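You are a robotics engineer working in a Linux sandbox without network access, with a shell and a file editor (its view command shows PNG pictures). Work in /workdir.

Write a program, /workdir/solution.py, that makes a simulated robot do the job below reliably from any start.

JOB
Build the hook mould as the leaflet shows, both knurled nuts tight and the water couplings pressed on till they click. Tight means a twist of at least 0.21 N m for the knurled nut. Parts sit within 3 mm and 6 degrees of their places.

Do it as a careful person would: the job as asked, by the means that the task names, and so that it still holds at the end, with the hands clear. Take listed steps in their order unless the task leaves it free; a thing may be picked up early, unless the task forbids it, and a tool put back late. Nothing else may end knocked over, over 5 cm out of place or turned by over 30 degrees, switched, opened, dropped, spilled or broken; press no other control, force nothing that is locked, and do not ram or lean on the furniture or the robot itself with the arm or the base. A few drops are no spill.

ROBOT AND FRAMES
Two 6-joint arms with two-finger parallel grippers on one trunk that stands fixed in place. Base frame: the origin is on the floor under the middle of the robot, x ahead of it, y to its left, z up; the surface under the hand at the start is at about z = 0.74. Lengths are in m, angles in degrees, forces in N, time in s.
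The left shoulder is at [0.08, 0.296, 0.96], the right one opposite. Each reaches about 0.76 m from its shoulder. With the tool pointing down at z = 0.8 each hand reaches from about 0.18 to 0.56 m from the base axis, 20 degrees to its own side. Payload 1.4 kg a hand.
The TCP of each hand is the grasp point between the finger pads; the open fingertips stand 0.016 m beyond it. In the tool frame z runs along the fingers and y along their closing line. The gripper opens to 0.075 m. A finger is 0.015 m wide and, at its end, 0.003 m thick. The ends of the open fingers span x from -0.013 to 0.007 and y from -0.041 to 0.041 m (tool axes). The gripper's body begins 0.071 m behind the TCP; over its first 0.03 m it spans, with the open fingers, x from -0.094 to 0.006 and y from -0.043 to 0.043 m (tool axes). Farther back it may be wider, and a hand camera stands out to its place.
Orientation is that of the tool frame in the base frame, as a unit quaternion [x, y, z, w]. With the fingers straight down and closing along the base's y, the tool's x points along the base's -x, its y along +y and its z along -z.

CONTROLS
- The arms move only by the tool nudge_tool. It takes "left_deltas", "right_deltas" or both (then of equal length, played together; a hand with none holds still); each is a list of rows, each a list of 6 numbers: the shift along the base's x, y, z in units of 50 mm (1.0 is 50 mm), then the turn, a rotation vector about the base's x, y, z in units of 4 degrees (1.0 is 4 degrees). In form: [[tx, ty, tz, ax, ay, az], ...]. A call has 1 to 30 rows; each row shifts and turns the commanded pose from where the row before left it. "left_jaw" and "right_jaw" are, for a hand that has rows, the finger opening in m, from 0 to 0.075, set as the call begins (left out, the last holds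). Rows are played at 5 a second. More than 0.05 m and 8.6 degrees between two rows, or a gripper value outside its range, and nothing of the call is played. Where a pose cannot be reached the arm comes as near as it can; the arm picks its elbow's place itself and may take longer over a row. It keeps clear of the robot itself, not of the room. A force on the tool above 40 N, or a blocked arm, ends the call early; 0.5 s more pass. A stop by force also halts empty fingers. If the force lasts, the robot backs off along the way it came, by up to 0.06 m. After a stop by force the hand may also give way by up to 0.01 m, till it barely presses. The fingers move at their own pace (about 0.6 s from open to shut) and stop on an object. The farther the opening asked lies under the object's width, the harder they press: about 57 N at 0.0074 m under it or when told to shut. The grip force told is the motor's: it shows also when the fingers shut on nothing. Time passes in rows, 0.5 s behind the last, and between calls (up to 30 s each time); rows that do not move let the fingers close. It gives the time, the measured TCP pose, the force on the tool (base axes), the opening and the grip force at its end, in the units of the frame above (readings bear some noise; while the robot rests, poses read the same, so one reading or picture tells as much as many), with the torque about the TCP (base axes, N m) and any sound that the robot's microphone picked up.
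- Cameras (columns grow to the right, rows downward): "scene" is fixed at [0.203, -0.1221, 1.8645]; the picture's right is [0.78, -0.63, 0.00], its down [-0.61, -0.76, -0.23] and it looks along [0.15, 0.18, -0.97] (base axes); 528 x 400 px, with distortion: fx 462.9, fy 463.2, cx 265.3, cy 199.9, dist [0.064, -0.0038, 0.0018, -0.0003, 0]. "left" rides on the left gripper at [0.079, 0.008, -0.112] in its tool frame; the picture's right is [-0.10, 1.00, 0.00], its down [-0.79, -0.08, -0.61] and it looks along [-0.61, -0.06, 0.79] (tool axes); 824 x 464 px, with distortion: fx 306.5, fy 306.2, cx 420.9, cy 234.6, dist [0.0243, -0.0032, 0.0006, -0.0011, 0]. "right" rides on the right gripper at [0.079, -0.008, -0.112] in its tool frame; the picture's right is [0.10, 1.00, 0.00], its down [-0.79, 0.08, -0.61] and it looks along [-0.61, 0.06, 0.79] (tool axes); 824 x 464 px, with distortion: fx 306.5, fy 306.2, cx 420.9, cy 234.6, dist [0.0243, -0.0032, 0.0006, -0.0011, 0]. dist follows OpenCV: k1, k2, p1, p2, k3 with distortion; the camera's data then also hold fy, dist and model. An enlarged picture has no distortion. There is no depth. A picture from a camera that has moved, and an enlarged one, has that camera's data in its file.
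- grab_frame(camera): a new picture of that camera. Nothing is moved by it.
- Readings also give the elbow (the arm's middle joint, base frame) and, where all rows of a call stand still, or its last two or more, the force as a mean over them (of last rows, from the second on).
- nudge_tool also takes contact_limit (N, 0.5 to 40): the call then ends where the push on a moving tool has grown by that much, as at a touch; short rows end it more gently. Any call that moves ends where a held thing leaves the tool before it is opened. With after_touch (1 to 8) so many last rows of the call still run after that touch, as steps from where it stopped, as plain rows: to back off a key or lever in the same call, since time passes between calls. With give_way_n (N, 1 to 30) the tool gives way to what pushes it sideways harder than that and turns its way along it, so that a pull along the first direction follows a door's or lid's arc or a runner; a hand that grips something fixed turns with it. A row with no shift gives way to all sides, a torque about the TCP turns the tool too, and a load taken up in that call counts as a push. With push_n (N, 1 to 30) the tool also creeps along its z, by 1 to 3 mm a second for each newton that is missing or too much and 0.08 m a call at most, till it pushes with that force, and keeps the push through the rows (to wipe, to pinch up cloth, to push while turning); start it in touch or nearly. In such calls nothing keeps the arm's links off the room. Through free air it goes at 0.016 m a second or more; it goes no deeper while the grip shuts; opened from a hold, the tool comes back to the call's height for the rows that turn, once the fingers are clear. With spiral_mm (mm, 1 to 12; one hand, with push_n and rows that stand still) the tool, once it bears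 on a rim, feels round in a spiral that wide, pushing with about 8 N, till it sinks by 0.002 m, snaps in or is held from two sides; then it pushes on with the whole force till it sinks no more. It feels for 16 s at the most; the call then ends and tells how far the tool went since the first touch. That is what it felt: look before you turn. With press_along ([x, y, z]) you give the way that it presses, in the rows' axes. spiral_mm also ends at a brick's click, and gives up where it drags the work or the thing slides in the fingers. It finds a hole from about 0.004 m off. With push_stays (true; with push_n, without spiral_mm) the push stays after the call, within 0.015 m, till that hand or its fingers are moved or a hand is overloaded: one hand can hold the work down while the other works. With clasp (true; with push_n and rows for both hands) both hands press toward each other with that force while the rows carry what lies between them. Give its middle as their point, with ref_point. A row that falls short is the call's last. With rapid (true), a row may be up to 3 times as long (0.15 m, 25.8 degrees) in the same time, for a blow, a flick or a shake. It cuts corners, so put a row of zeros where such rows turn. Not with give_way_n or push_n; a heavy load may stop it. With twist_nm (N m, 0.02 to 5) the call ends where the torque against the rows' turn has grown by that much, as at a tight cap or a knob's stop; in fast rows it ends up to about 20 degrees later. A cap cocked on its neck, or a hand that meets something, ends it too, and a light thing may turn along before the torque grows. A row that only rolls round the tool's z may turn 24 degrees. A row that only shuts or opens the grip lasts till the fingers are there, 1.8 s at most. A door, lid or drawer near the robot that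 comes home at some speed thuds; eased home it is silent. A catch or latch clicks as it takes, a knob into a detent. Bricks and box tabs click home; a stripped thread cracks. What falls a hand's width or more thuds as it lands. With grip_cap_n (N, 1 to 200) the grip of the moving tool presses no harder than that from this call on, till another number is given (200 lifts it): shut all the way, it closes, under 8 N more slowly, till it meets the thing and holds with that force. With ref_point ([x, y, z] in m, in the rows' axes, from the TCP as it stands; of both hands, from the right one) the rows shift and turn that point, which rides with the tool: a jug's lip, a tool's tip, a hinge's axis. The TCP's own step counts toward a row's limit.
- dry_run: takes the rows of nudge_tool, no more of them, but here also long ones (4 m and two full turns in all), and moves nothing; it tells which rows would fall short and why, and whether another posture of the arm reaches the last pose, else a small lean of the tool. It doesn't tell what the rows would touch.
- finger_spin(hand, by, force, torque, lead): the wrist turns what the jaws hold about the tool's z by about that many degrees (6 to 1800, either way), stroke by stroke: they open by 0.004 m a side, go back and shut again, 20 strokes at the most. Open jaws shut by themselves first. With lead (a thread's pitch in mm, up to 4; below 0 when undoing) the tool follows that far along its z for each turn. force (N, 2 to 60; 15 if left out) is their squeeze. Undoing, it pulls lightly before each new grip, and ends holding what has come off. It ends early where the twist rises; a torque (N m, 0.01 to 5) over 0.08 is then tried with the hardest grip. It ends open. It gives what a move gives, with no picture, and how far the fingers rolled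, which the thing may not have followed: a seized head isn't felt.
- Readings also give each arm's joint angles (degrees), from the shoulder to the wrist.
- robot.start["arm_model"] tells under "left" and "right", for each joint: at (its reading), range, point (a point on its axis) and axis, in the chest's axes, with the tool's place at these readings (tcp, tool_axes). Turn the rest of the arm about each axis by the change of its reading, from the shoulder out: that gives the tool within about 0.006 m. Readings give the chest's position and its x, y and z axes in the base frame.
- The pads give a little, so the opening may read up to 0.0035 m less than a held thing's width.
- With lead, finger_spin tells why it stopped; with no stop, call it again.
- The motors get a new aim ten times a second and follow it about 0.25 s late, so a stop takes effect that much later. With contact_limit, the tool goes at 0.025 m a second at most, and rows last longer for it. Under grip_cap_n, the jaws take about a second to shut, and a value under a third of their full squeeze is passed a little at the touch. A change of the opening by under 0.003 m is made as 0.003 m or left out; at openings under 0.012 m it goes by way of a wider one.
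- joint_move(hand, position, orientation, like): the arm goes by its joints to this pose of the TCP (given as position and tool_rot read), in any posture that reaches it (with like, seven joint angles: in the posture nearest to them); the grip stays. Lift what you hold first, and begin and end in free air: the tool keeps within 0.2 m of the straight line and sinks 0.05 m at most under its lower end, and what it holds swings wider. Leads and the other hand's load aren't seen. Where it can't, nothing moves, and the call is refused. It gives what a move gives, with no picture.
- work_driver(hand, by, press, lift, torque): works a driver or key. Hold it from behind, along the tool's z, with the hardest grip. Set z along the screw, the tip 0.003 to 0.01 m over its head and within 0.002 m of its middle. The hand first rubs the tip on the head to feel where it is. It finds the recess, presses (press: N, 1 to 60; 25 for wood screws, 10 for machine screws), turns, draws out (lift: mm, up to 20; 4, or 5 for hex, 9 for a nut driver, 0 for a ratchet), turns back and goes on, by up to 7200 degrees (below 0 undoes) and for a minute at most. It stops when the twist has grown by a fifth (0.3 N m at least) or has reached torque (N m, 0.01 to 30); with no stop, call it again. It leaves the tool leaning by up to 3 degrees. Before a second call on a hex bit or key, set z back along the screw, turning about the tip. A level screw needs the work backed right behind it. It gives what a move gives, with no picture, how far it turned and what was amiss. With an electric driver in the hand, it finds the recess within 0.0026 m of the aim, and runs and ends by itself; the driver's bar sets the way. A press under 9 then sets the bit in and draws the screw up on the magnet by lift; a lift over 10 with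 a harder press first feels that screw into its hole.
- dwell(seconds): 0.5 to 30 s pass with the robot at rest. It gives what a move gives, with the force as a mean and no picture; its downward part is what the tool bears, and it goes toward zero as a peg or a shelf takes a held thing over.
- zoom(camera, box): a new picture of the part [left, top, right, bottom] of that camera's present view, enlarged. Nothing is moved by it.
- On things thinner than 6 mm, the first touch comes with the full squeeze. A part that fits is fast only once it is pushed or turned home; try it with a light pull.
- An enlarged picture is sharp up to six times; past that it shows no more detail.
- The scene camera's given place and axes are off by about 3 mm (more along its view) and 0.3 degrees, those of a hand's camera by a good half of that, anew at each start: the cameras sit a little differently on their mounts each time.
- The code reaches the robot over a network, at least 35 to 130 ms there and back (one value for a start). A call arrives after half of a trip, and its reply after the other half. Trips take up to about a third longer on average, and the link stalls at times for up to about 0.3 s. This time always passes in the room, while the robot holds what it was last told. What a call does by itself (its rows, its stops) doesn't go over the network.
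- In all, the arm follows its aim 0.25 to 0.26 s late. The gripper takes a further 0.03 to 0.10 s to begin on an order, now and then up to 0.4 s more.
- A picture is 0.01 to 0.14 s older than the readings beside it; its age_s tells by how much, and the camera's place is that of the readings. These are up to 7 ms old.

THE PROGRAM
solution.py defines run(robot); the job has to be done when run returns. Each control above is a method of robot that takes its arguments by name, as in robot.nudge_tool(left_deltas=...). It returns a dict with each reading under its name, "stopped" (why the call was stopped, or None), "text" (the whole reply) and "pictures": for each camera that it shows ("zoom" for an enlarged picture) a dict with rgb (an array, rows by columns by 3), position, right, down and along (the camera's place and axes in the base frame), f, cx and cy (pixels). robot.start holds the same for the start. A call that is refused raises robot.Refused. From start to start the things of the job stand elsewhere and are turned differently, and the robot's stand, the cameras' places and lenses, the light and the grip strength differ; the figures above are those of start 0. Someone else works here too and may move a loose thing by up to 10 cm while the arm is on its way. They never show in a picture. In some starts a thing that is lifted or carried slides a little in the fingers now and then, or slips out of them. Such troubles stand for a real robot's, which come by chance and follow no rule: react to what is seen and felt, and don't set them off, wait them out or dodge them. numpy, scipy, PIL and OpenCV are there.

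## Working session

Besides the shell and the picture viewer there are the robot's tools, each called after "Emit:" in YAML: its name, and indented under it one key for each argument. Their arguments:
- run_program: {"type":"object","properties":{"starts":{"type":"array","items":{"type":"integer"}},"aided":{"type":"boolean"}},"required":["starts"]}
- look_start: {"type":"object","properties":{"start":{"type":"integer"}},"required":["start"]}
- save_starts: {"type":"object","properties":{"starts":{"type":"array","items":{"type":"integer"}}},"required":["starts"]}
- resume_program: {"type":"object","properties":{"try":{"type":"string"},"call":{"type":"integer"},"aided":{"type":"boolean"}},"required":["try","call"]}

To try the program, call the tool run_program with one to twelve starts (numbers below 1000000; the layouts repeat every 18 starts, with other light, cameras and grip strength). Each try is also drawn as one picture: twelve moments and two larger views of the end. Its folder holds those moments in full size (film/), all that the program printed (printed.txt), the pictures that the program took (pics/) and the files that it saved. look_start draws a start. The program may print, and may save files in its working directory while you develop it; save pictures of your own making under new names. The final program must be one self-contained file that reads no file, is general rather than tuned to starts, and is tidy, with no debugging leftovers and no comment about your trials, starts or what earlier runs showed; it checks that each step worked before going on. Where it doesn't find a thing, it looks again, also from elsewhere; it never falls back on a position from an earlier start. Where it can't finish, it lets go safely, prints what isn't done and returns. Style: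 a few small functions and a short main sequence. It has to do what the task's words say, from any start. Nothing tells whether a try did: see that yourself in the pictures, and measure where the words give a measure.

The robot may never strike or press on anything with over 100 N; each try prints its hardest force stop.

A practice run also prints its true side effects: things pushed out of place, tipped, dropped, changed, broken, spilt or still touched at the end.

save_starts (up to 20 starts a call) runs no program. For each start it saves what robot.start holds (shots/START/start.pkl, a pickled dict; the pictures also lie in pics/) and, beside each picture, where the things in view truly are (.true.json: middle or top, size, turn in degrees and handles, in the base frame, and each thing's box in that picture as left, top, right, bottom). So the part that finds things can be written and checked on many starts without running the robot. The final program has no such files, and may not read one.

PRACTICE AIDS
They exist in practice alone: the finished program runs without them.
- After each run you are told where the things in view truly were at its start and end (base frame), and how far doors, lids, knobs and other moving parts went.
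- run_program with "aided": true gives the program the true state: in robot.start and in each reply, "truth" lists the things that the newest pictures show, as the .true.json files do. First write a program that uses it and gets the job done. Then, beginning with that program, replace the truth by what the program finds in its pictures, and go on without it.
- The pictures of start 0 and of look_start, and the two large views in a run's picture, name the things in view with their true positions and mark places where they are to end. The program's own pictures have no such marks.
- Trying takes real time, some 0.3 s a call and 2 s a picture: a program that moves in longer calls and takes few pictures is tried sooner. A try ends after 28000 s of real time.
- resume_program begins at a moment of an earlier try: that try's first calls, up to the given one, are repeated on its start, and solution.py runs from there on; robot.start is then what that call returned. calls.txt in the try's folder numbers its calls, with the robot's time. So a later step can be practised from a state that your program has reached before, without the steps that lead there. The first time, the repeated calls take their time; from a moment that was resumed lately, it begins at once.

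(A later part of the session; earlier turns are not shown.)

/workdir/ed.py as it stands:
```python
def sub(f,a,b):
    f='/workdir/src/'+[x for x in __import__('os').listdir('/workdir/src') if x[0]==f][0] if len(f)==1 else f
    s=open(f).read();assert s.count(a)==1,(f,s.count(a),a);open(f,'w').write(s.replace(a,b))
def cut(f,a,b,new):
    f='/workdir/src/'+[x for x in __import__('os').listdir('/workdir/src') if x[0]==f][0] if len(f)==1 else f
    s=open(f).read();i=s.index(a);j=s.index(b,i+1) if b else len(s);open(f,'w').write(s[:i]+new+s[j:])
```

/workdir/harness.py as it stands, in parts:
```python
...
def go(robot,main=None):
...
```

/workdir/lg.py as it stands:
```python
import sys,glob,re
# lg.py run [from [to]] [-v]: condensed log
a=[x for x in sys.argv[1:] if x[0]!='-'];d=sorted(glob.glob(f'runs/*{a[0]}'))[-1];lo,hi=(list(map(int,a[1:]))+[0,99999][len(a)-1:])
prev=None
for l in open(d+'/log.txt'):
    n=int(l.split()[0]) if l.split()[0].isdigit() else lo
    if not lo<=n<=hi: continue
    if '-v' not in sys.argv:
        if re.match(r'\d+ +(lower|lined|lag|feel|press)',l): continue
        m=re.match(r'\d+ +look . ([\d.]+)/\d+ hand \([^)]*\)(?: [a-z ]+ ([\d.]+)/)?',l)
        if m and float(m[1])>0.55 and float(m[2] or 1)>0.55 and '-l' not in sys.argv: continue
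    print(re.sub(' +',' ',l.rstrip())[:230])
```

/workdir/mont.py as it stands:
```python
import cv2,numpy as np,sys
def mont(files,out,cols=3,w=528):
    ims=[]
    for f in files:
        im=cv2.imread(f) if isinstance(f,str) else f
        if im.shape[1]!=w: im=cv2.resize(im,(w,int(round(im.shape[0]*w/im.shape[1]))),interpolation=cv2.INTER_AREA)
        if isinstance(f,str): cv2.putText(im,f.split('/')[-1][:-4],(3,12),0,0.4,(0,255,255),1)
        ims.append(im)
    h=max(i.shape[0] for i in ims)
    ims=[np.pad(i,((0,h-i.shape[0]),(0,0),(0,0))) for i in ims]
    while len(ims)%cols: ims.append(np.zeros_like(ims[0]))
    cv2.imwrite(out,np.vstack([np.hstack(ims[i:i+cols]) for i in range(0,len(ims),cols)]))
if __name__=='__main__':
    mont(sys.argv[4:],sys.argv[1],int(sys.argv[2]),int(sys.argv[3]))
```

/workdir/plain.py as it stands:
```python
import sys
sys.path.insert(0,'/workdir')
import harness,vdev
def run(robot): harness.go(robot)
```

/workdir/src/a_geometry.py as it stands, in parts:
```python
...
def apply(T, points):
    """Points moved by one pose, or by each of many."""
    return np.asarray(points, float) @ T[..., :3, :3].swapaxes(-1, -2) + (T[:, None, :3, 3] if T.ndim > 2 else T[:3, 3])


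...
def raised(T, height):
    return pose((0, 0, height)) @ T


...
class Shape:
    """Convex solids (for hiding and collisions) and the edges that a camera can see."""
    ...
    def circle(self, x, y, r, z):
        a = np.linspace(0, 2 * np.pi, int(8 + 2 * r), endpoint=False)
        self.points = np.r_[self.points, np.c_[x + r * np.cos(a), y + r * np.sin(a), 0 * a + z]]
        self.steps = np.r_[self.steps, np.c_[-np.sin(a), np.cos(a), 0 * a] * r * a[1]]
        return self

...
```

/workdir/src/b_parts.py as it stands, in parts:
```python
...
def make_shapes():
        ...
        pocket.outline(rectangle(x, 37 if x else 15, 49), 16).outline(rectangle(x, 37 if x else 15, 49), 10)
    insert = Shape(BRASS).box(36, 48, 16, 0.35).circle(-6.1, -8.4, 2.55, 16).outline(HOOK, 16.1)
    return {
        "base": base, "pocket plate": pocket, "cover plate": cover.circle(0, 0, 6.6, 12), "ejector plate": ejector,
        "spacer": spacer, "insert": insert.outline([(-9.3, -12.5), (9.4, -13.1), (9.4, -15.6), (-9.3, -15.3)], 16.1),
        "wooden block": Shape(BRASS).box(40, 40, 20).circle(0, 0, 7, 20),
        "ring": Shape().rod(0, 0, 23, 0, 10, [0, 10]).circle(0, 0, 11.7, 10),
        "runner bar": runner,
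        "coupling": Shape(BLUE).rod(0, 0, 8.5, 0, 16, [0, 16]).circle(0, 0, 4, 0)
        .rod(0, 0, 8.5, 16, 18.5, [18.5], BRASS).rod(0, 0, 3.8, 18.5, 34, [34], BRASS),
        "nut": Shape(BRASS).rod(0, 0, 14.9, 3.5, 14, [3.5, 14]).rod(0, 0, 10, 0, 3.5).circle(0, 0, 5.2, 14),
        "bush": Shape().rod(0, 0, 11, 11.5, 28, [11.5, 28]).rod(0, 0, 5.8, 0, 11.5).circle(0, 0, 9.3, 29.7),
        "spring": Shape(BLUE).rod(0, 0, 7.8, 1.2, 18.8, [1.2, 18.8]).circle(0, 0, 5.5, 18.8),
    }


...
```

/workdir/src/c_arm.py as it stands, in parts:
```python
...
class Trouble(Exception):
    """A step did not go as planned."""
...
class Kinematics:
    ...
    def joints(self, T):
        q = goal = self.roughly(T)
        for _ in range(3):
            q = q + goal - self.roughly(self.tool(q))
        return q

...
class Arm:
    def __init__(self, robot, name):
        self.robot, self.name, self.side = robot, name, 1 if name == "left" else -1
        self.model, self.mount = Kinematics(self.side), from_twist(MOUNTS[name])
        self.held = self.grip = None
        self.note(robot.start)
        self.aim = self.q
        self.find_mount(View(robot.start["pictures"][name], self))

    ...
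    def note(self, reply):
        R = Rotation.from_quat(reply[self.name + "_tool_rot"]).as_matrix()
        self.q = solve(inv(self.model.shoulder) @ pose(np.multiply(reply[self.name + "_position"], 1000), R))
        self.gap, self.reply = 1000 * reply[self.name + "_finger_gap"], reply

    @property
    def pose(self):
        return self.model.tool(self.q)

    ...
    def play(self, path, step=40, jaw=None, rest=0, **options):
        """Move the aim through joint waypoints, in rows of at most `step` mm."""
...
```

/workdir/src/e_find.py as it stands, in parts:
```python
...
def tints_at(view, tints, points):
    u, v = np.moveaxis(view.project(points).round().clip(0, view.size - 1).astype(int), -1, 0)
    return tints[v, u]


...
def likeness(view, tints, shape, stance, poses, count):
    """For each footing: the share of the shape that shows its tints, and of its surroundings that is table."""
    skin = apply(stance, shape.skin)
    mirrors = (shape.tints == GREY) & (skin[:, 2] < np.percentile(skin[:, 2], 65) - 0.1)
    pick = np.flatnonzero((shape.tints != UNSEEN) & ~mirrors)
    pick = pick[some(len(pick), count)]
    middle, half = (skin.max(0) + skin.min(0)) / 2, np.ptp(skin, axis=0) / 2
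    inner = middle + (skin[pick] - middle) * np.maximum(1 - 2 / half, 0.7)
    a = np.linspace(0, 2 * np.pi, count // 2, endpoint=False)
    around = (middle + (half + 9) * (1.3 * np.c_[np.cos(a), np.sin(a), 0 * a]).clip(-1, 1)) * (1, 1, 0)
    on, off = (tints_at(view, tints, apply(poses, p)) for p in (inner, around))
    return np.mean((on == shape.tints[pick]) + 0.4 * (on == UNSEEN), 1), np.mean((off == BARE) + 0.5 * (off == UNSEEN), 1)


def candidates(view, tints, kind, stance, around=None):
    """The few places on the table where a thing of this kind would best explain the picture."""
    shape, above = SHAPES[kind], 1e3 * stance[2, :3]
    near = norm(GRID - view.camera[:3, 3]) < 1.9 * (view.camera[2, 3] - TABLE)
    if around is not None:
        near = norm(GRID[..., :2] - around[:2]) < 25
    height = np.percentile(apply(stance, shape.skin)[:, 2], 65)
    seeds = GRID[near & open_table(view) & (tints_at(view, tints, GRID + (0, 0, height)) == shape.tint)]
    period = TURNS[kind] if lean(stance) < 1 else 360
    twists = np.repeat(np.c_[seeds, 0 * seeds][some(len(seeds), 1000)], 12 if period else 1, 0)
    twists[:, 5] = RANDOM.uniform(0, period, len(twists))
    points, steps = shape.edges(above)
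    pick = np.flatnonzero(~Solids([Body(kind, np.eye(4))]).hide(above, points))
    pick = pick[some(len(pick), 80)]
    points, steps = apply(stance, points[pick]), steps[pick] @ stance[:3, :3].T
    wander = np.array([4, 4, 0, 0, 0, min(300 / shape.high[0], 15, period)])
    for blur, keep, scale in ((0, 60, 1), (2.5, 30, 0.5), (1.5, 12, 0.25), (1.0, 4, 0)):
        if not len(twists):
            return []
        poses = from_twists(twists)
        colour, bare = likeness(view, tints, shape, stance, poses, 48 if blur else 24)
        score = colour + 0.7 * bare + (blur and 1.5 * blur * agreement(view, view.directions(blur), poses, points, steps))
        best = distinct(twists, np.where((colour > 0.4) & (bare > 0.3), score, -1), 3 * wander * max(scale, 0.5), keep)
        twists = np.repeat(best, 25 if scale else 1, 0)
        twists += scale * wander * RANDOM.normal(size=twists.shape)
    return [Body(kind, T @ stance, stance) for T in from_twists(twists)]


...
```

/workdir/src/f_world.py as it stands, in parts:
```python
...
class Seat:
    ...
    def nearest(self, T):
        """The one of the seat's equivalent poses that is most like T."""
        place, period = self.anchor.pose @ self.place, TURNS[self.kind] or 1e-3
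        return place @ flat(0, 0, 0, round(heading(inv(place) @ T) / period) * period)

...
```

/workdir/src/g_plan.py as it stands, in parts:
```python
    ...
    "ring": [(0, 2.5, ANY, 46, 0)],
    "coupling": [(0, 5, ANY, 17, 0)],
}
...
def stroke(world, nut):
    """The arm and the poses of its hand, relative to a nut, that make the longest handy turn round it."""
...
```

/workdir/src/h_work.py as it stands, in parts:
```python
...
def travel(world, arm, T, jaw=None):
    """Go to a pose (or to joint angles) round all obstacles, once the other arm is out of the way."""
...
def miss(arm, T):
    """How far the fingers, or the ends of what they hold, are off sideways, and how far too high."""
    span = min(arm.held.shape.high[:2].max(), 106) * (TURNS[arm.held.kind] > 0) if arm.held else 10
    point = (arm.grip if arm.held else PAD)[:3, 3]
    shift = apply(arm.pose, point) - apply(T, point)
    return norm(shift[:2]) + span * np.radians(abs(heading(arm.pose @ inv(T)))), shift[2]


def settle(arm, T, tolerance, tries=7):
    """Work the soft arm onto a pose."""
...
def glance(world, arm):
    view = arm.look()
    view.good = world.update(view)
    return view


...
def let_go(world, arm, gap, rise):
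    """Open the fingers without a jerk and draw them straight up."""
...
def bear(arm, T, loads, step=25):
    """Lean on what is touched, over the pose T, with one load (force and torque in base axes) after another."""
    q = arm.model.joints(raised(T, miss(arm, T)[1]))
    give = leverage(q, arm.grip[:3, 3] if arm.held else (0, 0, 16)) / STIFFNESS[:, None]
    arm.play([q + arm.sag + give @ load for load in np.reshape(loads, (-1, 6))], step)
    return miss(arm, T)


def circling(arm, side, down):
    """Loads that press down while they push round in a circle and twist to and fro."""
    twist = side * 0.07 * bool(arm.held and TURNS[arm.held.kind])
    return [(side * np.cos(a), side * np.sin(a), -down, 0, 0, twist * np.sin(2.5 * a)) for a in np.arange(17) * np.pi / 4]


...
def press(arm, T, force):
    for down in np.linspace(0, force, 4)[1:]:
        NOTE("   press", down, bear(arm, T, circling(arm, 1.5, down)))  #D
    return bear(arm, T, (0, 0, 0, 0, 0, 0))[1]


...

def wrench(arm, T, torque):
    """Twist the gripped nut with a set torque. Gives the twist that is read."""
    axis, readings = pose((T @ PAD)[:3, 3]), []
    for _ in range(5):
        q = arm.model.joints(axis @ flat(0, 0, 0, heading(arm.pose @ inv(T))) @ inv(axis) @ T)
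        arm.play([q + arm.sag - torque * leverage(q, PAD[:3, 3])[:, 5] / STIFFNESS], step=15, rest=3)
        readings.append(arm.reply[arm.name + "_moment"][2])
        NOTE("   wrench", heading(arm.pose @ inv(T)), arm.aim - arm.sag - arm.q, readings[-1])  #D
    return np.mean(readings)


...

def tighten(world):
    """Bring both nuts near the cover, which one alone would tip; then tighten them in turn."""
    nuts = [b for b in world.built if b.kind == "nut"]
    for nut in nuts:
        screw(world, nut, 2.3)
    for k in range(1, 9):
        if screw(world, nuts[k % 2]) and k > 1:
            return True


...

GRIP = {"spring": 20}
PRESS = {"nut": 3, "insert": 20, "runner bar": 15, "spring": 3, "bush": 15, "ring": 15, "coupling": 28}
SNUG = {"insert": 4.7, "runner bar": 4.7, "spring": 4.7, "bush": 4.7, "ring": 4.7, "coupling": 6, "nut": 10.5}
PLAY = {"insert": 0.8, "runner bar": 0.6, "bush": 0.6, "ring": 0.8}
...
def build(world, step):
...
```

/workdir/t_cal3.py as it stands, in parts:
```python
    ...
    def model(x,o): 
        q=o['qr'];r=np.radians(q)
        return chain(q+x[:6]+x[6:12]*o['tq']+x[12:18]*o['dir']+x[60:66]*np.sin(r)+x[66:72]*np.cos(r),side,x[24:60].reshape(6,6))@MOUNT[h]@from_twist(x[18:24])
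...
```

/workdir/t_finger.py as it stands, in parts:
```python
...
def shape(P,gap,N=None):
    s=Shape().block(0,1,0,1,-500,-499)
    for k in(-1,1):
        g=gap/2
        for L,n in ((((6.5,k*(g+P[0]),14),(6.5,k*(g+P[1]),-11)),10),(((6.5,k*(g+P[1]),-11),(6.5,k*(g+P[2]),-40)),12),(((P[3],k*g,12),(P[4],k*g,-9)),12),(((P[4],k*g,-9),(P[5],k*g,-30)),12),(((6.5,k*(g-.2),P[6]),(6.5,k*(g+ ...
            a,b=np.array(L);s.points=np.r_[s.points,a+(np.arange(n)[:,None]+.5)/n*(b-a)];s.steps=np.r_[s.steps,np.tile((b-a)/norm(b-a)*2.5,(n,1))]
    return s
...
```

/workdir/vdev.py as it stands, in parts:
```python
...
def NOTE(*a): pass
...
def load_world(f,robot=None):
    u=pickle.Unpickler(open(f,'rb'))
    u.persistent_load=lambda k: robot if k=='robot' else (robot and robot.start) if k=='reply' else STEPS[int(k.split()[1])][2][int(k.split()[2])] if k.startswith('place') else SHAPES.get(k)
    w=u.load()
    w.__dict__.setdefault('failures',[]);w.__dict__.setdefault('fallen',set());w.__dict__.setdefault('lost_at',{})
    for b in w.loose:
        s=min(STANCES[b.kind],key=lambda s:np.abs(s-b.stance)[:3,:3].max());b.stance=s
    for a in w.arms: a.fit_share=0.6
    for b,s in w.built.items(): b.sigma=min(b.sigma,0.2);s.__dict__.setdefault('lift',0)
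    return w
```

View /workdir/tmp/z.png

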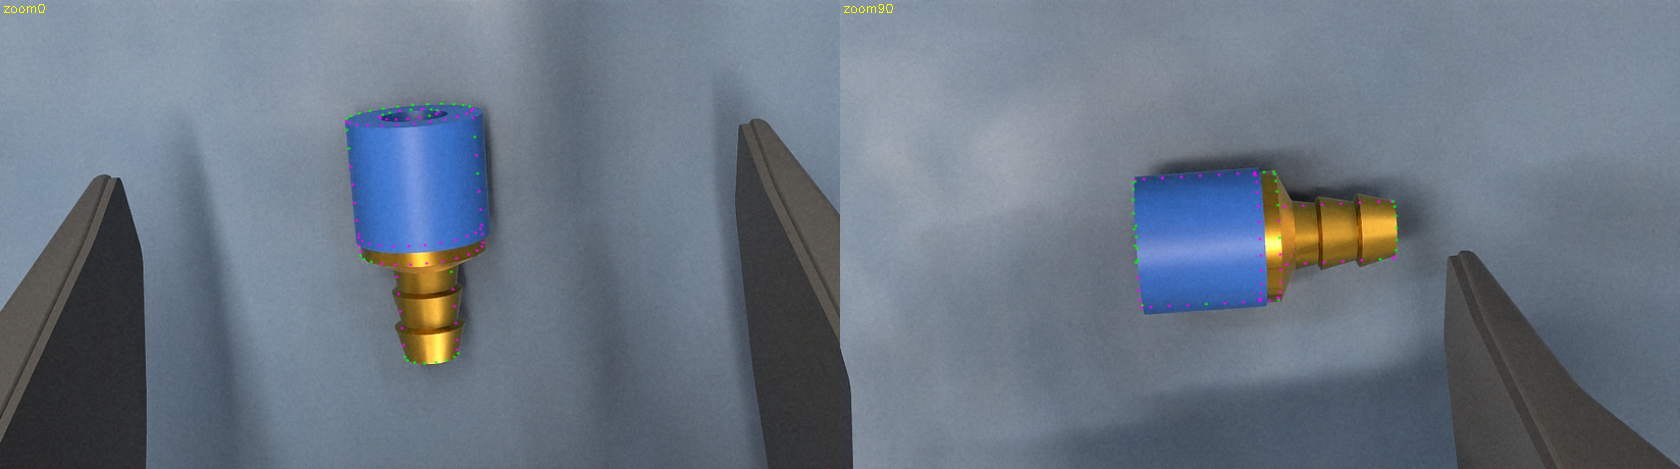

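```bash
cd /workdir && python - <<'E'
from ed import *
cut('b','        "coupling": Shape(BLUE)','        "nut":','''        "coupling": Shape(BLUE).rod(0, 0, 9, 0, 16.2, [0, 16.2]).circle(0, 0, 4.2, 0)
        .rod(0, 0, 8.5, 16.2, 18.2, [18.2], BRASS).rod(0, 0, 4.1, 18.2, 33.7, tint=BRASS).circle(0, 0, 3.6, 33.7),
''')
sub('g','"coupling": [(0, 5, ANY, 17, 0)]','"coupling": [(0, 4, ANY, 18, 0)]')
sub('e','''    return np.mean((on == shape.tints[pick]) + 0.4 * (on == UNSEEN), 1), np.mean''','''    alike = 0.5 * (on == shape.tints[pick]) + 0.5 * np.isin(on, shape.tints[pick]) + 0.4 * (on == UNSEEN)
    return np.mean(alike, 1), np.mean''')
sub('e','''(tints_at(view, tints, GRID + (0, 0, height)) == shape.tint)]''','''np.isin(tints_at(view, tints, GRID + (0, 0, height)), own)]''')
sub('e','''    height = np.percentile(apply(stance, shape.skin)[:, 2], 65)
''','''    height, own = np.percentile(apply(stance, shape.skin)[:, 2], 65), shape.tints[shape.tints != UNSEEN]
''')
sub('c','''        self.held = self.grip = None
''','''        self.held, self.grip, self.heard = None, None, ""
''')
sub('c','''        self.gap, self.reply = 1000 * reply[self.name + "_finger_gap"], reply
''','''        self.gap, self.reply = 1000 * reply[self.name + "_finger_gap"], reply
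        self.heard += str(reply.get("heard") or "")
''')
sub('/workdir/vdev.py',"for a in w.arms: a.fit_share=0.6","for a in w.arms: a.fit_share=0.6;a.heard=''")
cut('h','def wrench(','def tighten(','''def twist(arm, path, size):
    """Turn the gripped nut along a path, `size` waypoints at a time. Gives how far it went and the last torque."""
    for k in range(size, len(path) + size - 1, size):
        try:
            arm.play(path[k - size + 1:k + 1], step=26)
        except Trouble:
            return k, 0
        torque = STIFFNESS[5] * (arm.aim - arm.sag - arm.q)[5]
        NOTE("   stroke", k, "gap", arm.gap, torque, arm.aim - arm.sag - arm.q, np.array(arm.reply[arm.name + "_moment"]))  #D
        if torque > 0.26:
            break
    return k, torque


def screw(world, nut, till=None):
    """Turn a nut down to `till` mm above its seat, or till it is tight. Tells whether it already was."""
    (arm, hands), seat = stroke(world, nut), world.built[nut]
    travel(world, arm, raised(pose(nut.pose[:3, 3]) @ hands[0], 25), jaw=44)
    for count in range(30):
        nut.sigma = 1.5
        if glance(world, arm).good and (nut.share or 0) > 0.4:
            seat.lift = max((inv(seat.nearest(nut.pose)) @ nut.pose)[2, 3], 0)
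        nut.pose, nut.sigma = raised(pose(nut.pose[:3, 3] * (1, 1, 0)), seat.nearest(nut.pose)[2, 3] + seat.lift), 0.5
        NOTE("   nut", count, seat.lift)  #D
        if till and seat.lift < till:
            return let_go(world, arm, 44, 30)
        poses = [raised(nut.pose @ H, max(-seat.lift, -k / 30)) for k, H in enumerate(hands)]
        settle(arm, poses[0], 1.5)
        arm.sag = arm.aim - arm.q
        path = [arm.model.joints(T) + arm.sag for T in poses]
        arm.jaw(0)
        k, torque = twist(arm, path, len(path) - 1 if seat.lift > 2.3 else 2)
        if k == 2 and torque > TIGHT:
            let_go(world, arm, 44, 30)
            return count == 0
        arm.play([arm.q + arm.sag], step=15)
        arm.jaw(44)
        arm.play(path[:k][::-1], step=26)
        seat.lift = max(seat.lift - k / 30, 0)
    raise Trouble("a nut does not get tight")


''')
sub('h','''GRIP = {''','''TIGHT = 0.35  # N m at the wrist, of which its friction takes less than 0.1
GRIP = {''')
sub('h','''"bush": 4.7,''','''"bush": 8.3,''')
sub('h','''    for down in np.linspace(0, force, 4)[1:]:
        NOTE("   press", down, bear(arm, T, circling(arm, 1.5, down)))  #D
''','''    for down in np.linspace(0, force, 4)[1:]:
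        bear(arm, T, circling(arm, 1.5, down))
        NOTE("   press", down, miss(arm, T), arm.heard)  #D
''')
E
cp plain.py solution.py
```

```text
(no output)
```

Emit:
resume_program:
  try: "033_start0"
  call: 1156
  aided: true

```text
start 0: the program crashed; ended at 2177 s after 236 calls; force stops 0; side effects: none; picture: runs/036_start0/film.png
truly, at the start (base frame, m): mould base middle [0.41, 0.09, 0.789], turned -90.0 degrees; spacer block middle [0.553, 0.272, 0.755], turned -82.0 degrees; return spring middle [0.323, 0.286, 0.75], turned 169.0 degrees; spacer block middle [0.257, -0.043, 0.755], turned -83.0 degrees; return spring middle [0.36, -0.1, 0.75], turned 154.0 degrees; ejector plate middle [0.536, 0.145, 0.767], turned 124.0 degrees; pocket plate middle [0.561, 0.487, 0.748], turned 45.0 degrees; cavity insert middle [0.254, 0.304, 0.748], turned 38.0 degrees; cavity insert middle [0.38, 0.305, 0.748], turned 118.0 degrees; cavity insert middle [0.423, -0.173, 0.748], turned -179.0 degrees; cavity insert middle [0.296, -0.221, 0.748], turned -155.0 degrees; runner bar middle [0.299, 0.178, 0.748], turned 143.0 degrees; cover plate middle [0.502, -0.186, 0.751], turned -91.0 degrees; sprue bush middle [0.239, 0.085, 0.755], turned 87.0 degrees; locating ring middle [0.375, -0.343, 0.745], turned -124.0 degrees; knurled nut middle [0.347, 0.475, 0.747], turned -21.0 degrees
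truly, at the end (base frame, m): mould base middle [0.41, 0.09, 0.789], turned -90.0 degrees; spacer block middle [0.41, -0.016, 0.771], turned -90.0 degrees; spacer block middle [0.41, 0.196, 0.771], turned -90.0 degrees; ejector plate middle [0.41, 0.09, 0.783], turned 90.0 degrees; pocket plate middle [0.41, 0.09, 0.794], turned -90.0 degrees; cover plate middle [0.41, 0.09, 0.823], turned -90.0 degrees; sprue bush middle [0.409, 0.091, 0.829], turned -175.0 degrees; locating ring middle [0.409, 0.091, 0.829], turned -1.0 degrees; knurled nut middle [0.41, 0.196, 0.831], turned 5.0 degrees; water coupling middle [0.47, 0.259, 0.749], turned 169.0 degrees; knurled nut middle [0.41, -0.016, 0.831], turned -125.0 degrees; water coupling middle [0.316, 0.408, 0.749], turned 81.0 degrees; bush holder middle [0.3, 0.05, 0.749], turned -90.0 degrees; leaflet middle [0.747, 0.098, 0.873], turned -85.0 degrees
Traceback (most recent call last):
  File "solution.py", line 4, in run
    def run(robot): harness.go(robot)
                    ~~~~~~~~~~^^^^^^^
  File "/workdir/harness.py", line 54, in go
    (main or vdev.assemble)(w)
    ~~~~~~~~~~~~~~~~~~~~~~~^^^
  File "/workdir/src/h_work.py", line 367, in assemble
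    tighten(world)
    ~~~~~~~^^^^^^^
  File "/workdir/src/h_work.py", line 229, in tighten
    if screw(world, nuts[k % 2]) and k > 1:
       ~~~~~^^^^^^^^^^^^^^^^^^^^
  File "/workdir/src/h_work.py", line 220, in screw
    raise Trouble("a nut does not get tight")
vdev.Trouble: a nut does not get tight
```

```bash
cd /workdir && python lg.py 036_start0 -l | cut -c1-170 | head -70
```

```text
1156 resume runs/033_start0/w_1156.pkl
1158 look r 0.69/1038 hand (0.3 0.3 0.3 -0.1 0.1 0.2) ring 0.75/72 true(-1.4 0.6 -0.3 0.0 -0.6) bush:0.41
1158 nut 0 0
1164 look l 0.67/183 hand (-0.5 -0.7 -0.3 0.1 0.0 -0.1) ring 0.00/0 true(-1.4 0.6 -0.3 0.0 -0.6)
1164 nut 0 0.05
1169 look l 0.69/180 hand (0.2 0.1 0.2 0.0 -0.0 0.0) ring 0.00/0 true(-1.4 0.6 -0.3 0.0 -0.6)
1169 nut 0 0.01
1172 stroke 2 gap 28.10 0.34 (0.1 -0.1 -0.1 -0.4 0.2 2.8) (0.0 -0.0 0.5)
1176 look l 0.67/163 hand (0.6 0.8 0.4 -0.2 0.0 0.1) ring 0.00/0 true(-1.4 0.6 -0.3 0.0 -0.6)
1176 nut 1 1.04
1181 stroke 2 gap 27.80 0.34 (-0.2 0.1 -0.0 -0.6 0.3 2.8) (0.1 0.0 0.5)
1185 look l 0.67/167 hand (-0.6 -0.5 0.1 0.1 0.0 -0.1)
1185 nut 2 0.74
1188 stroke 2 gap 27.80 0.36 (-0.1 0.6 -0.9 0.3 0.1 3.0) (-0.0 0.2 0.4)
1194 look r 0.70/1020 hand (1.3 0.3 -0.6 0.1 0.1 0.1) ring 0.74/70 true(-1.2 0.4 -0.2 0.0 -0.6) bush:0.42
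1194 nut 0 0
1198 stroke 2 gap 28.30 0.24 (-0.2 0.1 -0.5 0.2 -0.2 2.0) (-0.2 0.1 0.1)
1199 stroke 4 gap 28.30 0.46 (-0.5 0.5 -1.1 0.5 -0.3 3.7) (-0.2 0.1 0.5)
1203 look r 0.69/1109 hand (-1.3 -0.4 -0.0 0.0 -0.0 -0.2) ring 0.81/71 true(-1.3 0.5 -0.4 0.0 -0.7) bush:0.34
1203 nut 1 0
1206 stroke 2 gap 28.30 0.18 (-0.2 0.4 -0.9 0.7 -0.0 1.5) (-0.1 0.1 0.2)
1207 stroke 4 gap 28.30 0.52 (-0.4 0.5 -1.2 0.5 0.0 4.2) (-0.2 0.2 0.7)
1211 look r 0.68/1095 hand (0.4 0.3 -0.0 -0.0 0.0 -0.0) ring 0.81/66 true(-1.3 0.4 -0.4 0.0 -0.7) bush:0.29
1211 nut 2 0
1213 stroke 2 gap 28.30 0.29 (0.1 0.5 -1.2 0.7 0.0 2.4) (-0.1 0.0 0.3)
1217 look r 0.68/1100 hand (-0.1 0.3 0.0 -0.1 0.0 0.0) ring 0.81/66 true(-1.2 0.6 -0.4 0.0 -0.8) bush:0.31
1217 nut 3 0
1220 stroke 2 gap 28.30 0.17 (-0.0 0.4 -0.3 -0.1 -0.3 1.4) (0.1 -0.1 0.1)
1221 stroke 4 gap 28.60 0.53 (-0.1 0.5 -0.5 -0.4 -0.2 4.3) (0.0 0.1 0.8)
1225 look r 0.69/1078 hand (-0.3 0.2 0.5 -0.1 0.0 -0.1) ring 0.81/63 true(-1.3 0.4 -0.4 0.0 -0.5) bush:0.35
1225 nut 4 0
1227 stroke 2 gap 28.30 0.26 (-0.1 0.1 -0.6 0.1 -0.2 2.1) (-0.1 0.1 0.2)
1231 look r 0.68/1082 hand (1.5 0.1 -0.0 0.1 0.1 0.2) ring 0.81/64 true(-1.1 0.4 -0.5 0.0 -0.4) bush:0.34
1231 nut 5 0
1233 stroke 2 gap 28.30 0.30 (0.2 0.2 -0.5 -0.0 0.0 2.4) (-0.1 0.1 0.3)
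1237 look r 0.68/1076 hand (-0.1 -0.0 0.2 -0.0 -0.0 0.0) ring 0.81/63 true(-1.1 0.5 -0.4 0.0 -0.4) bush:0.33
1237 nut 6 0
1239 stroke 2 gap 28.30 0.29 (0.1 0.4 -0.7 0.2 -0.0 2.4) (-0.1 0.0 0.2)
1243 look r 0.68/1080 hand (-1.1 -0.5 -0.3 0.0 -0.0 -0.1) ring 0.81/65 true(-1.3 0.6 -0.3 0.0 -0.8) bush:0.32
1243 nut 7 0
1245 stroke 2 gap 28.30 0.28 (-0.1 -0.1 -0.0 -0.3 0.0 2.3) (-0.0 0.0 0.2)
1249 look r 0.69/1085 hand (-0.4 0.2 0.1 -0.1 -0.0 -0.0) ring 0.81/64 true(-1.1 0.6 -0.5 0.0 -0.4) bush:0.35
1249 nut 8 0
1251 stroke 2 gap 28.30 0.28 (-0.1 0.4 -0.9 0.5 0.1 2.3) (-0.1 0.1 0.2)
1255 look r 0.69/1084 hand (0.2 -0.1 0.1 0.0 0.0 0.0) ring 0.81/64 true(-1.2 0.6 -0.4 0.0 -0.6) bush:0.32
1255 nut 9 0
1257 stroke 2 gap 28.30 0.24 (-0.1 0.5 -0.9 0.4 -0.0 2.0) (-0.1 -0.0 0.3)
1258 stroke 4 gap 28.30 0.54 (-0.3 0.5 -1.0 0.2 -0.1 4.4) (0.1 -0.1 0.7)
1262 look r 0.68/1083 hand (-0.1 -0.2 -0.5 0.1 -0.0 0.0) ring 0.80/65 true(-1.2 0.5 -0.3 0.0 -0.4) bush:0.31
1262 nut 10 0
1264 stroke 2 gap 28.30 0.29 (-0.1 0.6 -0.9 0.5 0.1 2.3) (-0.2 0.2 0.1)
1268 look r 0.69/1091 hand (-0.1 0.2 0.4 -0.1 -0.0 0.0) ring 0.81/65 true(-1.1 0.4 -0.4 0.0 -0.4) bush:0.34
1268 nut 11 0
1270 stroke 2 gap 28.30 0.29 (-0.0 0.4 -0.7 0.3 0.1 2.4) (-0.1 -0.0 0.2)
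1274 look r 0.69/1084 hand (0.1 0.0 0.1 -0.0 0.0 0.0) ring 0.81/65 true(-1.1 0.5 -0.4 0.0 -0.6) bush:0.33
1274 nut 12 0
1276 stroke 2 gap 28.30 0.26 (0.0 -0.1 0.1 -0.5 0.2 2.2) (-0.1 0.0 0.2)
1280 look r 0.67/1089 hand (0.0 -0.5 -0.4 0.1 0.0 0.1) ring 0.80/64 true(-1.2 0.5 -0.4 0.0 -0.5) bush:0.29
1280 nut 13 0
1282 stroke 2 gap 28.30 0.22 (-0.2 0.6 -0.7 0.4 0.1 1.8) (-0.1 0.1 0.2)
1283 stroke 4 gap 28.30 0.54 (-0.4 0.9 -1.5 0.6 -0.1 4.4) (-0.1 0.1 0.7)
1287 look r 0.68/1090 hand (0.3 0.5 0.5 -0.1 -0.0 -0.1) ring 0.81/64 true(-1.1 0.3 -0.4 0.0 -0.5) bush:0.35
1287 nut 14 0
1290 stroke 2 gap 28.30 0.28 (0.0 0.0 0.1 -0.6 0.0 2.3) (0.0 -0.0 0.2)
1294 look r 0.68/1093 hand (-0.3 -0.4 -0.4 0.1 -0.0 0.0) ring 0.80/65 true(-1.2 0.5 -0.4 0.0 -0.5) bush:0.31
1294 nut 15 0
1296 stroke 2 gap 28.30 0.25 (-0.0 0.7 -1.1 0.6 0.2 2.1) (0.1 -0.1 0.1)
1297 stroke 4 gap 28.30 0.56 (-0.3 0.5 -0.7 -0.1 0.1 4.6) (-0.1 0.1 0.8)
1301 look r 0.69/1078 hand (0.2 0.5 0.5 -0.1 -0.0 -0.0) ring 0.81/65 true(-1.2 0.6 -0.5 0.0 -0.5) bush:0.29
1301 nut 16 0
```

```bash
cd /workdir && python - <<'E'
from ed import *
sub('h','        if torque > 0.26:\n','        if torque > TIGHT:\n')
sub('h','''        if k == 2 and torque > TIGHT:
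            let_go(world, arm, 44, 30)
            return count == 0
''','''        if torque > TIGHT and seat.lift < 2.3:
            let_go(world, arm, 44, 30)
            return count == 0 and k <= 4
''')
E
cat > cpl.py <<'E'
import sys
sys.path.insert(0,'/workdir')
import harness,vdev
def run(robot): harness.go(robot,lambda w:vdev.build(w,vdev.STEPS[-1]))
E
cp cpl.py solution.py
```

```text
(no output)
```

Emit:
resume_program:
  try: "033_start0"
  call: 1156
  aided: true

```text
start 0: the program ran to its end; ended at 2072 s after 128 calls; force stops 0; side effects: none; picture: runs/037_start0/film.png
truly, at the start (base frame, m): mould base middle [0.41, 0.09, 0.789], turned -90.0 degrees; spacer block middle [0.553, 0.272, 0.755], turned -82.0 degrees; return spring middle [0.323, 0.286, 0.75], turned 169.0 degrees; spacer block middle [0.257, -0.043, 0.755], turned -83.0 degrees; return spring middle [0.36, -0.1, 0.75], turned 154.0 degrees; ejector plate middle [0.536, 0.145, 0.767], turned 124.0 degrees; pocket plate middle [0.561, 0.487, 0.748], turned 45.0 degrees; cavity insert middle [0.254, 0.304, 0.748], turned 38.0 degrees; cavity insert middle [0.38, 0.305, 0.748], turned 118.0 degrees; cavity insert middle [0.423, -0.173, 0.748], turned -179.0 degrees; cavity insert middle [0.296, -0.221, 0.748], turned -155.0 degrees; runner bar middle [0.299, 0.178, 0.748], turned 143.0 degrees; cover plate middle [0.502, -0.186, 0.751], turned -91.0 degrees; sprue bush middle [0.239, 0.085, 0.755], turned 87.0 degrees; locating ring middle [0.375, -0.343, 0.745], turned -124.0 degrees; knurled nut middle [0.347, 0.475, 0.747], turned -21.0 degrees
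truly, at the end (base frame, m): mould base middle [0.41, 0.09, 0.789], turned -90.0 degrees; spacer block middle [0.41, -0.016, 0.771], turned -90.0 degrees; spacer block middle [0.41, 0.196, 0.771], turned -90.0 degrees; ejector plate middle [0.41, 0.09, 0.783], turned 90.0 degrees; pocket plate middle [0.41, 0.09, 0.794], turned -90.0 degrees; cover plate middle [0.41, 0.09, 0.823], turned -90.0 degrees; sprue bush middle [0.409, 0.091, 0.829], turned -175.0 degrees; locating ring middle [0.409, 0.091, 0.829], turned -1.0 degrees; water coupling middle [0.409, 0.148, 0.84], turned -87.0 degrees; knurled nut middle [0.41, -0.016, 0.831], turned -125.0 degrees; water coupling middle [0.409, 0.033, 0.841], turned -95.0 degrees; bush holder middle [0.3, 0.05, 0.749], turned -90.0 degrees; leaflet middle [0.747, 0.098, 0.873], turned -85.0 degrees
```

```bash
cd /workdir && python lg.py 037_start0 -l -v | cut -c1-170 | head -120
```

```text
1156 resume runs/033_start0/w_1156.pkl
1156 MARK coupling t=0 cpu=1
1156 PLAN left coupling (478.0 270.7) cost 6.09 w 18.00 tilt 50 to (472.6 214.7) stage 90>0 tilt 40
1159 look l 0.66/501 hand (-0.2 1.6 -1.0 -0.2 -0.3 0.0) coupling 0.70/74 true(-0.9 -0.5 0.0 0.0 0.0)
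1162 look l 0.67/441 hand (0.7 -0.9 0.2 0.0 0.0 0.1) coupling 0.73/73 true(-0.5 -0.8 0.0 0.0 0.0)
1165 look l 0.63/281 hand (0.1 -1.3 0.3 0.1 0.0 0.1) coupling 0.65/73 true(-0.7 -0.7 0.0 0.0 0.0)
1168 feel 0.65 [np.float64(0.81)] (-0.3 -0.0 -0.2 0.1 -0.2 0.0)
1168 look l 0.71/540 hand (-0.8 -1.3 1.6 0.2 -0.1 0.1) coupling 0.81/71 true(-1.4 -0.3 0.4 0.0 0.4)
1171 lower 3 (1.2 3.8)
1172 lower 0 (1.2 3.4)
1173 lower -3 (3.3 3.6)
1177 look l 0.67/527 hand (-1.9 -1.3 0.8 0.2 -0.2 -0.0) coupling 0.32/57 true(-6.1 -2.1 -0.9 0.0 0.0) coupling:0.32
1177 MARK coupling t=1923 cpu=8
1177 PLAN left coupling (475.9 215.9) cost 0.00 w 18 tilt 0 to (409.2 156.9) tilt 0
1179 look l 0.57/257 hand (-0.5 1.3 -1.1 -0.1 0.1 -0.1) coupling 0.30/55 true(-6.1 -2.1 -0.9 0.0 0.0) coupling:0.40 coupling:0.30
1181 look l 0.66/192 hand (0.1 -0.3 0.1 0.0 -0.0 -0.0) coupling 0.66/65 true(-0.7 1.2 -0.9 0.0 0.0)
1186 look l 0.45/157 hand (-0.4 1.3 1.4 -0.2 0.2 -0.0) coupling 0.60/54 true(0.3 0.3 0.1 0.0 0.0) base:0.38 nut:0.33
1190 feel 0.60 [np.float64(0.56)] (-1.3 0.3 -0.4 0.1 -0.4 0.0)
1190 look l 0.73/680 hand (0.4 -0.5 -0.6 -0.2 0.3 0.0) coupling 0.60/61 true(-1.2 -0.9 -2.6 0.0 -0.3)
1193 feel 0.56 [np.float64(0.56)] (-0.3 0.2 0.4 0.1 -0.4 -0.0)
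1193 look l 0.73/725 hand (-1.0 0.7 -0.1 -0.2 -0.0 0.1) coupling 0.56/63 true(-0.8 0.0 -2.0 0.0 -0.5)
1193 lined 20.50 (2.6 20.1)
1195 feel 0.56 [np.float64(0.57)] (-0.2 0.1 0.3 0.1 -0.1 -0.0)
1195 look l 0.73/719 hand (-0.6 -0.2 0.1 -0.0 -0.0 0.1) coupling 0.57/63 true(-0.4 0.1 -2.2 0.0 -0.4)
1195 lined 12.50 (1.5 12.4)
1203 feel 0.57 [np.float64(0.59)] (-0.2 0.0 0.3 0.1 -0.1 -0.0)
1203 look l 0.75/748 hand (2.0 -0.5 0.4 0.1 0.2 -0.2) coupling 0.59/64 true(-1.1 0.2 -1.6 0.0 0.8)
1203 lined 12.50 (2.5 13.8)
1210 lower 9.50 (2.4 11.6)
1211 lower 6.50 (0.8 9.1)
1212 lower 3.50 (0.3 6.8)
1213 lower -4 (0.4 5.1)
1214 press 9.33 (0.4 5.1)
1215 keys ['stopped', 'text', 'time_s', 'chest position', 'chest axes', 'heard', 'truth', 'pictures'] snap
1215 ! nudge_tool None heard: snap
1215 lag (0.0 4.7 0.7 -1.4 5.7 0.7) (-30.5 29.7 99.7 50.4 -0.9 85.4)
1215 press 18.67 (2.0 -0.8) snap
1216 lag (-0.1 7.7 2.2 -2.6 9.0 0.7) (-30.4 29.7 100.2 50.1 -0.4 85.3)
1216 press 28.00 (4.0 -3.3) snap
1217 ended 1.23
1221 look l 0.77/691 hand (0.5 0.1 -0.7 -0.1 0.3 -0.0) coupling 0.71/61 true(-1.2 0.7 -2.0 0.0 0.4) spacer:0.37
1221 seated 0.71 1.27 (-0.3 -0.2 1.1 -0.4 0.4 0.0)
1221 MARK coupling t=1982 cpu=13
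1221 PLAN left coupling (295.5 395.6) cost 6.69 w 18.00 tilt 40 to (303.9 370.5) stage 90>0 tilt 50
1223 look l 0.52/60 hand (0.9 0.0 0.4 -0.1 0.1 0.2) coupling 0.65/44 true(-0.6 -0.7 0.0 0.0 0.0)
1226 look l 0.49/54 hand (-0.0 0.1 0.0 -0.0 0.0 -0.0) coupling 0.68/54 true(-1.1 -0.6 0.0 0.0 0.0)
1232 lag (-0.7 2.9 0.5 -5.3 0.1 1.0) (41.2 57.4 92.8 64.0 21.9 -36.1)
1233 lag (-0.6 3.2 0.8 -5.9 0.0 1.1) (41.0 57.5 92.8 63.9 21.9 -36.0)
1234 lag (-0.7 3.3 0.6 -6.1 0.5 0.8) (41.2 57.4 93.0 64.1 21.4 -35.7)
1235 look l 0.44/47 hand (0.2 -0.2 0.1 -0.0 -0.0 0.0) coupling 0.63/47 true(-2.1 -0.6 0.0 0.0 0.0)
1240 feel 0.63 [np.float64(0.56), np.float64(0.65)] (-1.8 1.0 0.8 0.3 1.9 -0.8)
1240 look l 0.61/317 hand (-0.2 -1.2 0.0 0.2 -0.1 -0.6) coupling 0.67/48 true(102.5 -214.2 54.5 0.0 -1.2) spacer:0.45
1242 lower 3 (0.7 4.1)
1243 lower 0 (1.2 -0.4)
1244 lower -3 (1.6 -0.6)
1245 lower -11 (5.9 -1.0)
1249 look l 0.63/416 hand (-0.1 -1.1 0.4 0.2 -0.1 -0.2) coupling 0.73/62 true(102.0 -208.7 83.1 0.0 1.0)
1249 MARK coupling t=2021 cpu=17
1249 PLAN left coupling (306.0 365.9) cost 0.23 w 18 tilt 0 to (415.8 40.5) tilt 0
1251 look l 0.54/76 hand (-0.0 0.2 -0.1 -0.0 -0.0 -0.0) coupling 0.76/56 true(-0.4 1.3 -0.9 0.0 0.0)
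1253 look l 0.44/74 hand (0.0 -0.0 -0.0 -0.0 0.0 -0.0) coupling 0.62/65 true(-0.4 1.3 -0.9 0.0 0.0)
1258 look l 0.47/61 hand (-0.1 0.3 -0.1 -0.1 0.0 0.0) coupling 0.63/61 true(-1.2 -0.2 0.1 0.0 0.0)
1261 feel 0.63 [np.float64(0.62)] (0.0 0.1 -0.0 0.1 0.1 0.0)
1261 look l 0.73/887 hand (-2.9 0.2 1.0 -0.1 0.3 -0.2) coupling 0.62/63 true(0.1 -1.1 -0.3 0.0 0.4)
1264 feel 0.62 [np.float64(0.58)] (0.0 0.0 -0.0 0.1 0.0 0.0)
1264 look l 0.73/892 hand (0.5 -0.5 -0.8 0.2 0.2 0.0) coupling 0.59/63 true(-0.5 -0.6 0.2 0.0 0.7)
1264 lined 20.50 (0.4 20.9)
1267 feel 0.58 [np.float64(0.59)] (0.0 0.0 -0.0 0.1 -0.1 0.0)
1267 look l 0.76/881 hand (0.6 0.2 -0.4 0.1 0.1 0.1) coupling 0.59/61 true(-0.3 -0.4 0.1 0.0 -0.1)
1267 lined 12.50 (0.8 13.1)
1268 lower 9.50 (0.2 10.0)
1269 lower 6.50 (1.0 9.7)
1270 lower 3.50 (0.3 9.4)
1272 rub 0.80 3.42 7.27
1274 lower 4.48 (2.6 6.6)
1275 lower 1.48 (1.0 4.9)
1276 lower -1.52 (1.0 3.4)
1277 press 9.33 (4.7 2.2) snap
1278 keys ['stopped', 'text', 'time_s', 'chest position', 'chest axes', 'heard', 'truth', 'pictures'] snap
1278 ! nudge_tool None heard: snap
1278 lag (0.3 6.1 1.6 -1.7 -6.4 -0.1) (-32.1 42.8 77.9 60.2 -2.9 -95.7)
1278 press 18.67 (4.6 -2.7) snapsnap
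1279 lag (0.4 8.9 3.2 -2.1 -9.1 -0.2) (-32.1 43.1 78.6 59.9 -3.2 -95.7)
1279 press 28.00 (6.9 -8.4) snapsnap
1280 ended -0.30
1284 look l 0.72/829 hand (-2.2 -0.4 -0.6 0.2 -0.1 -0.3) coupling 0.71/61 true(0.3 0.5 -1.3 0.0 -0.4)
1284 seated 0.71 1.70 (0.4 0.2 1.4 -1.4 0.3 0.0)
1284 END cpu 20.23
```

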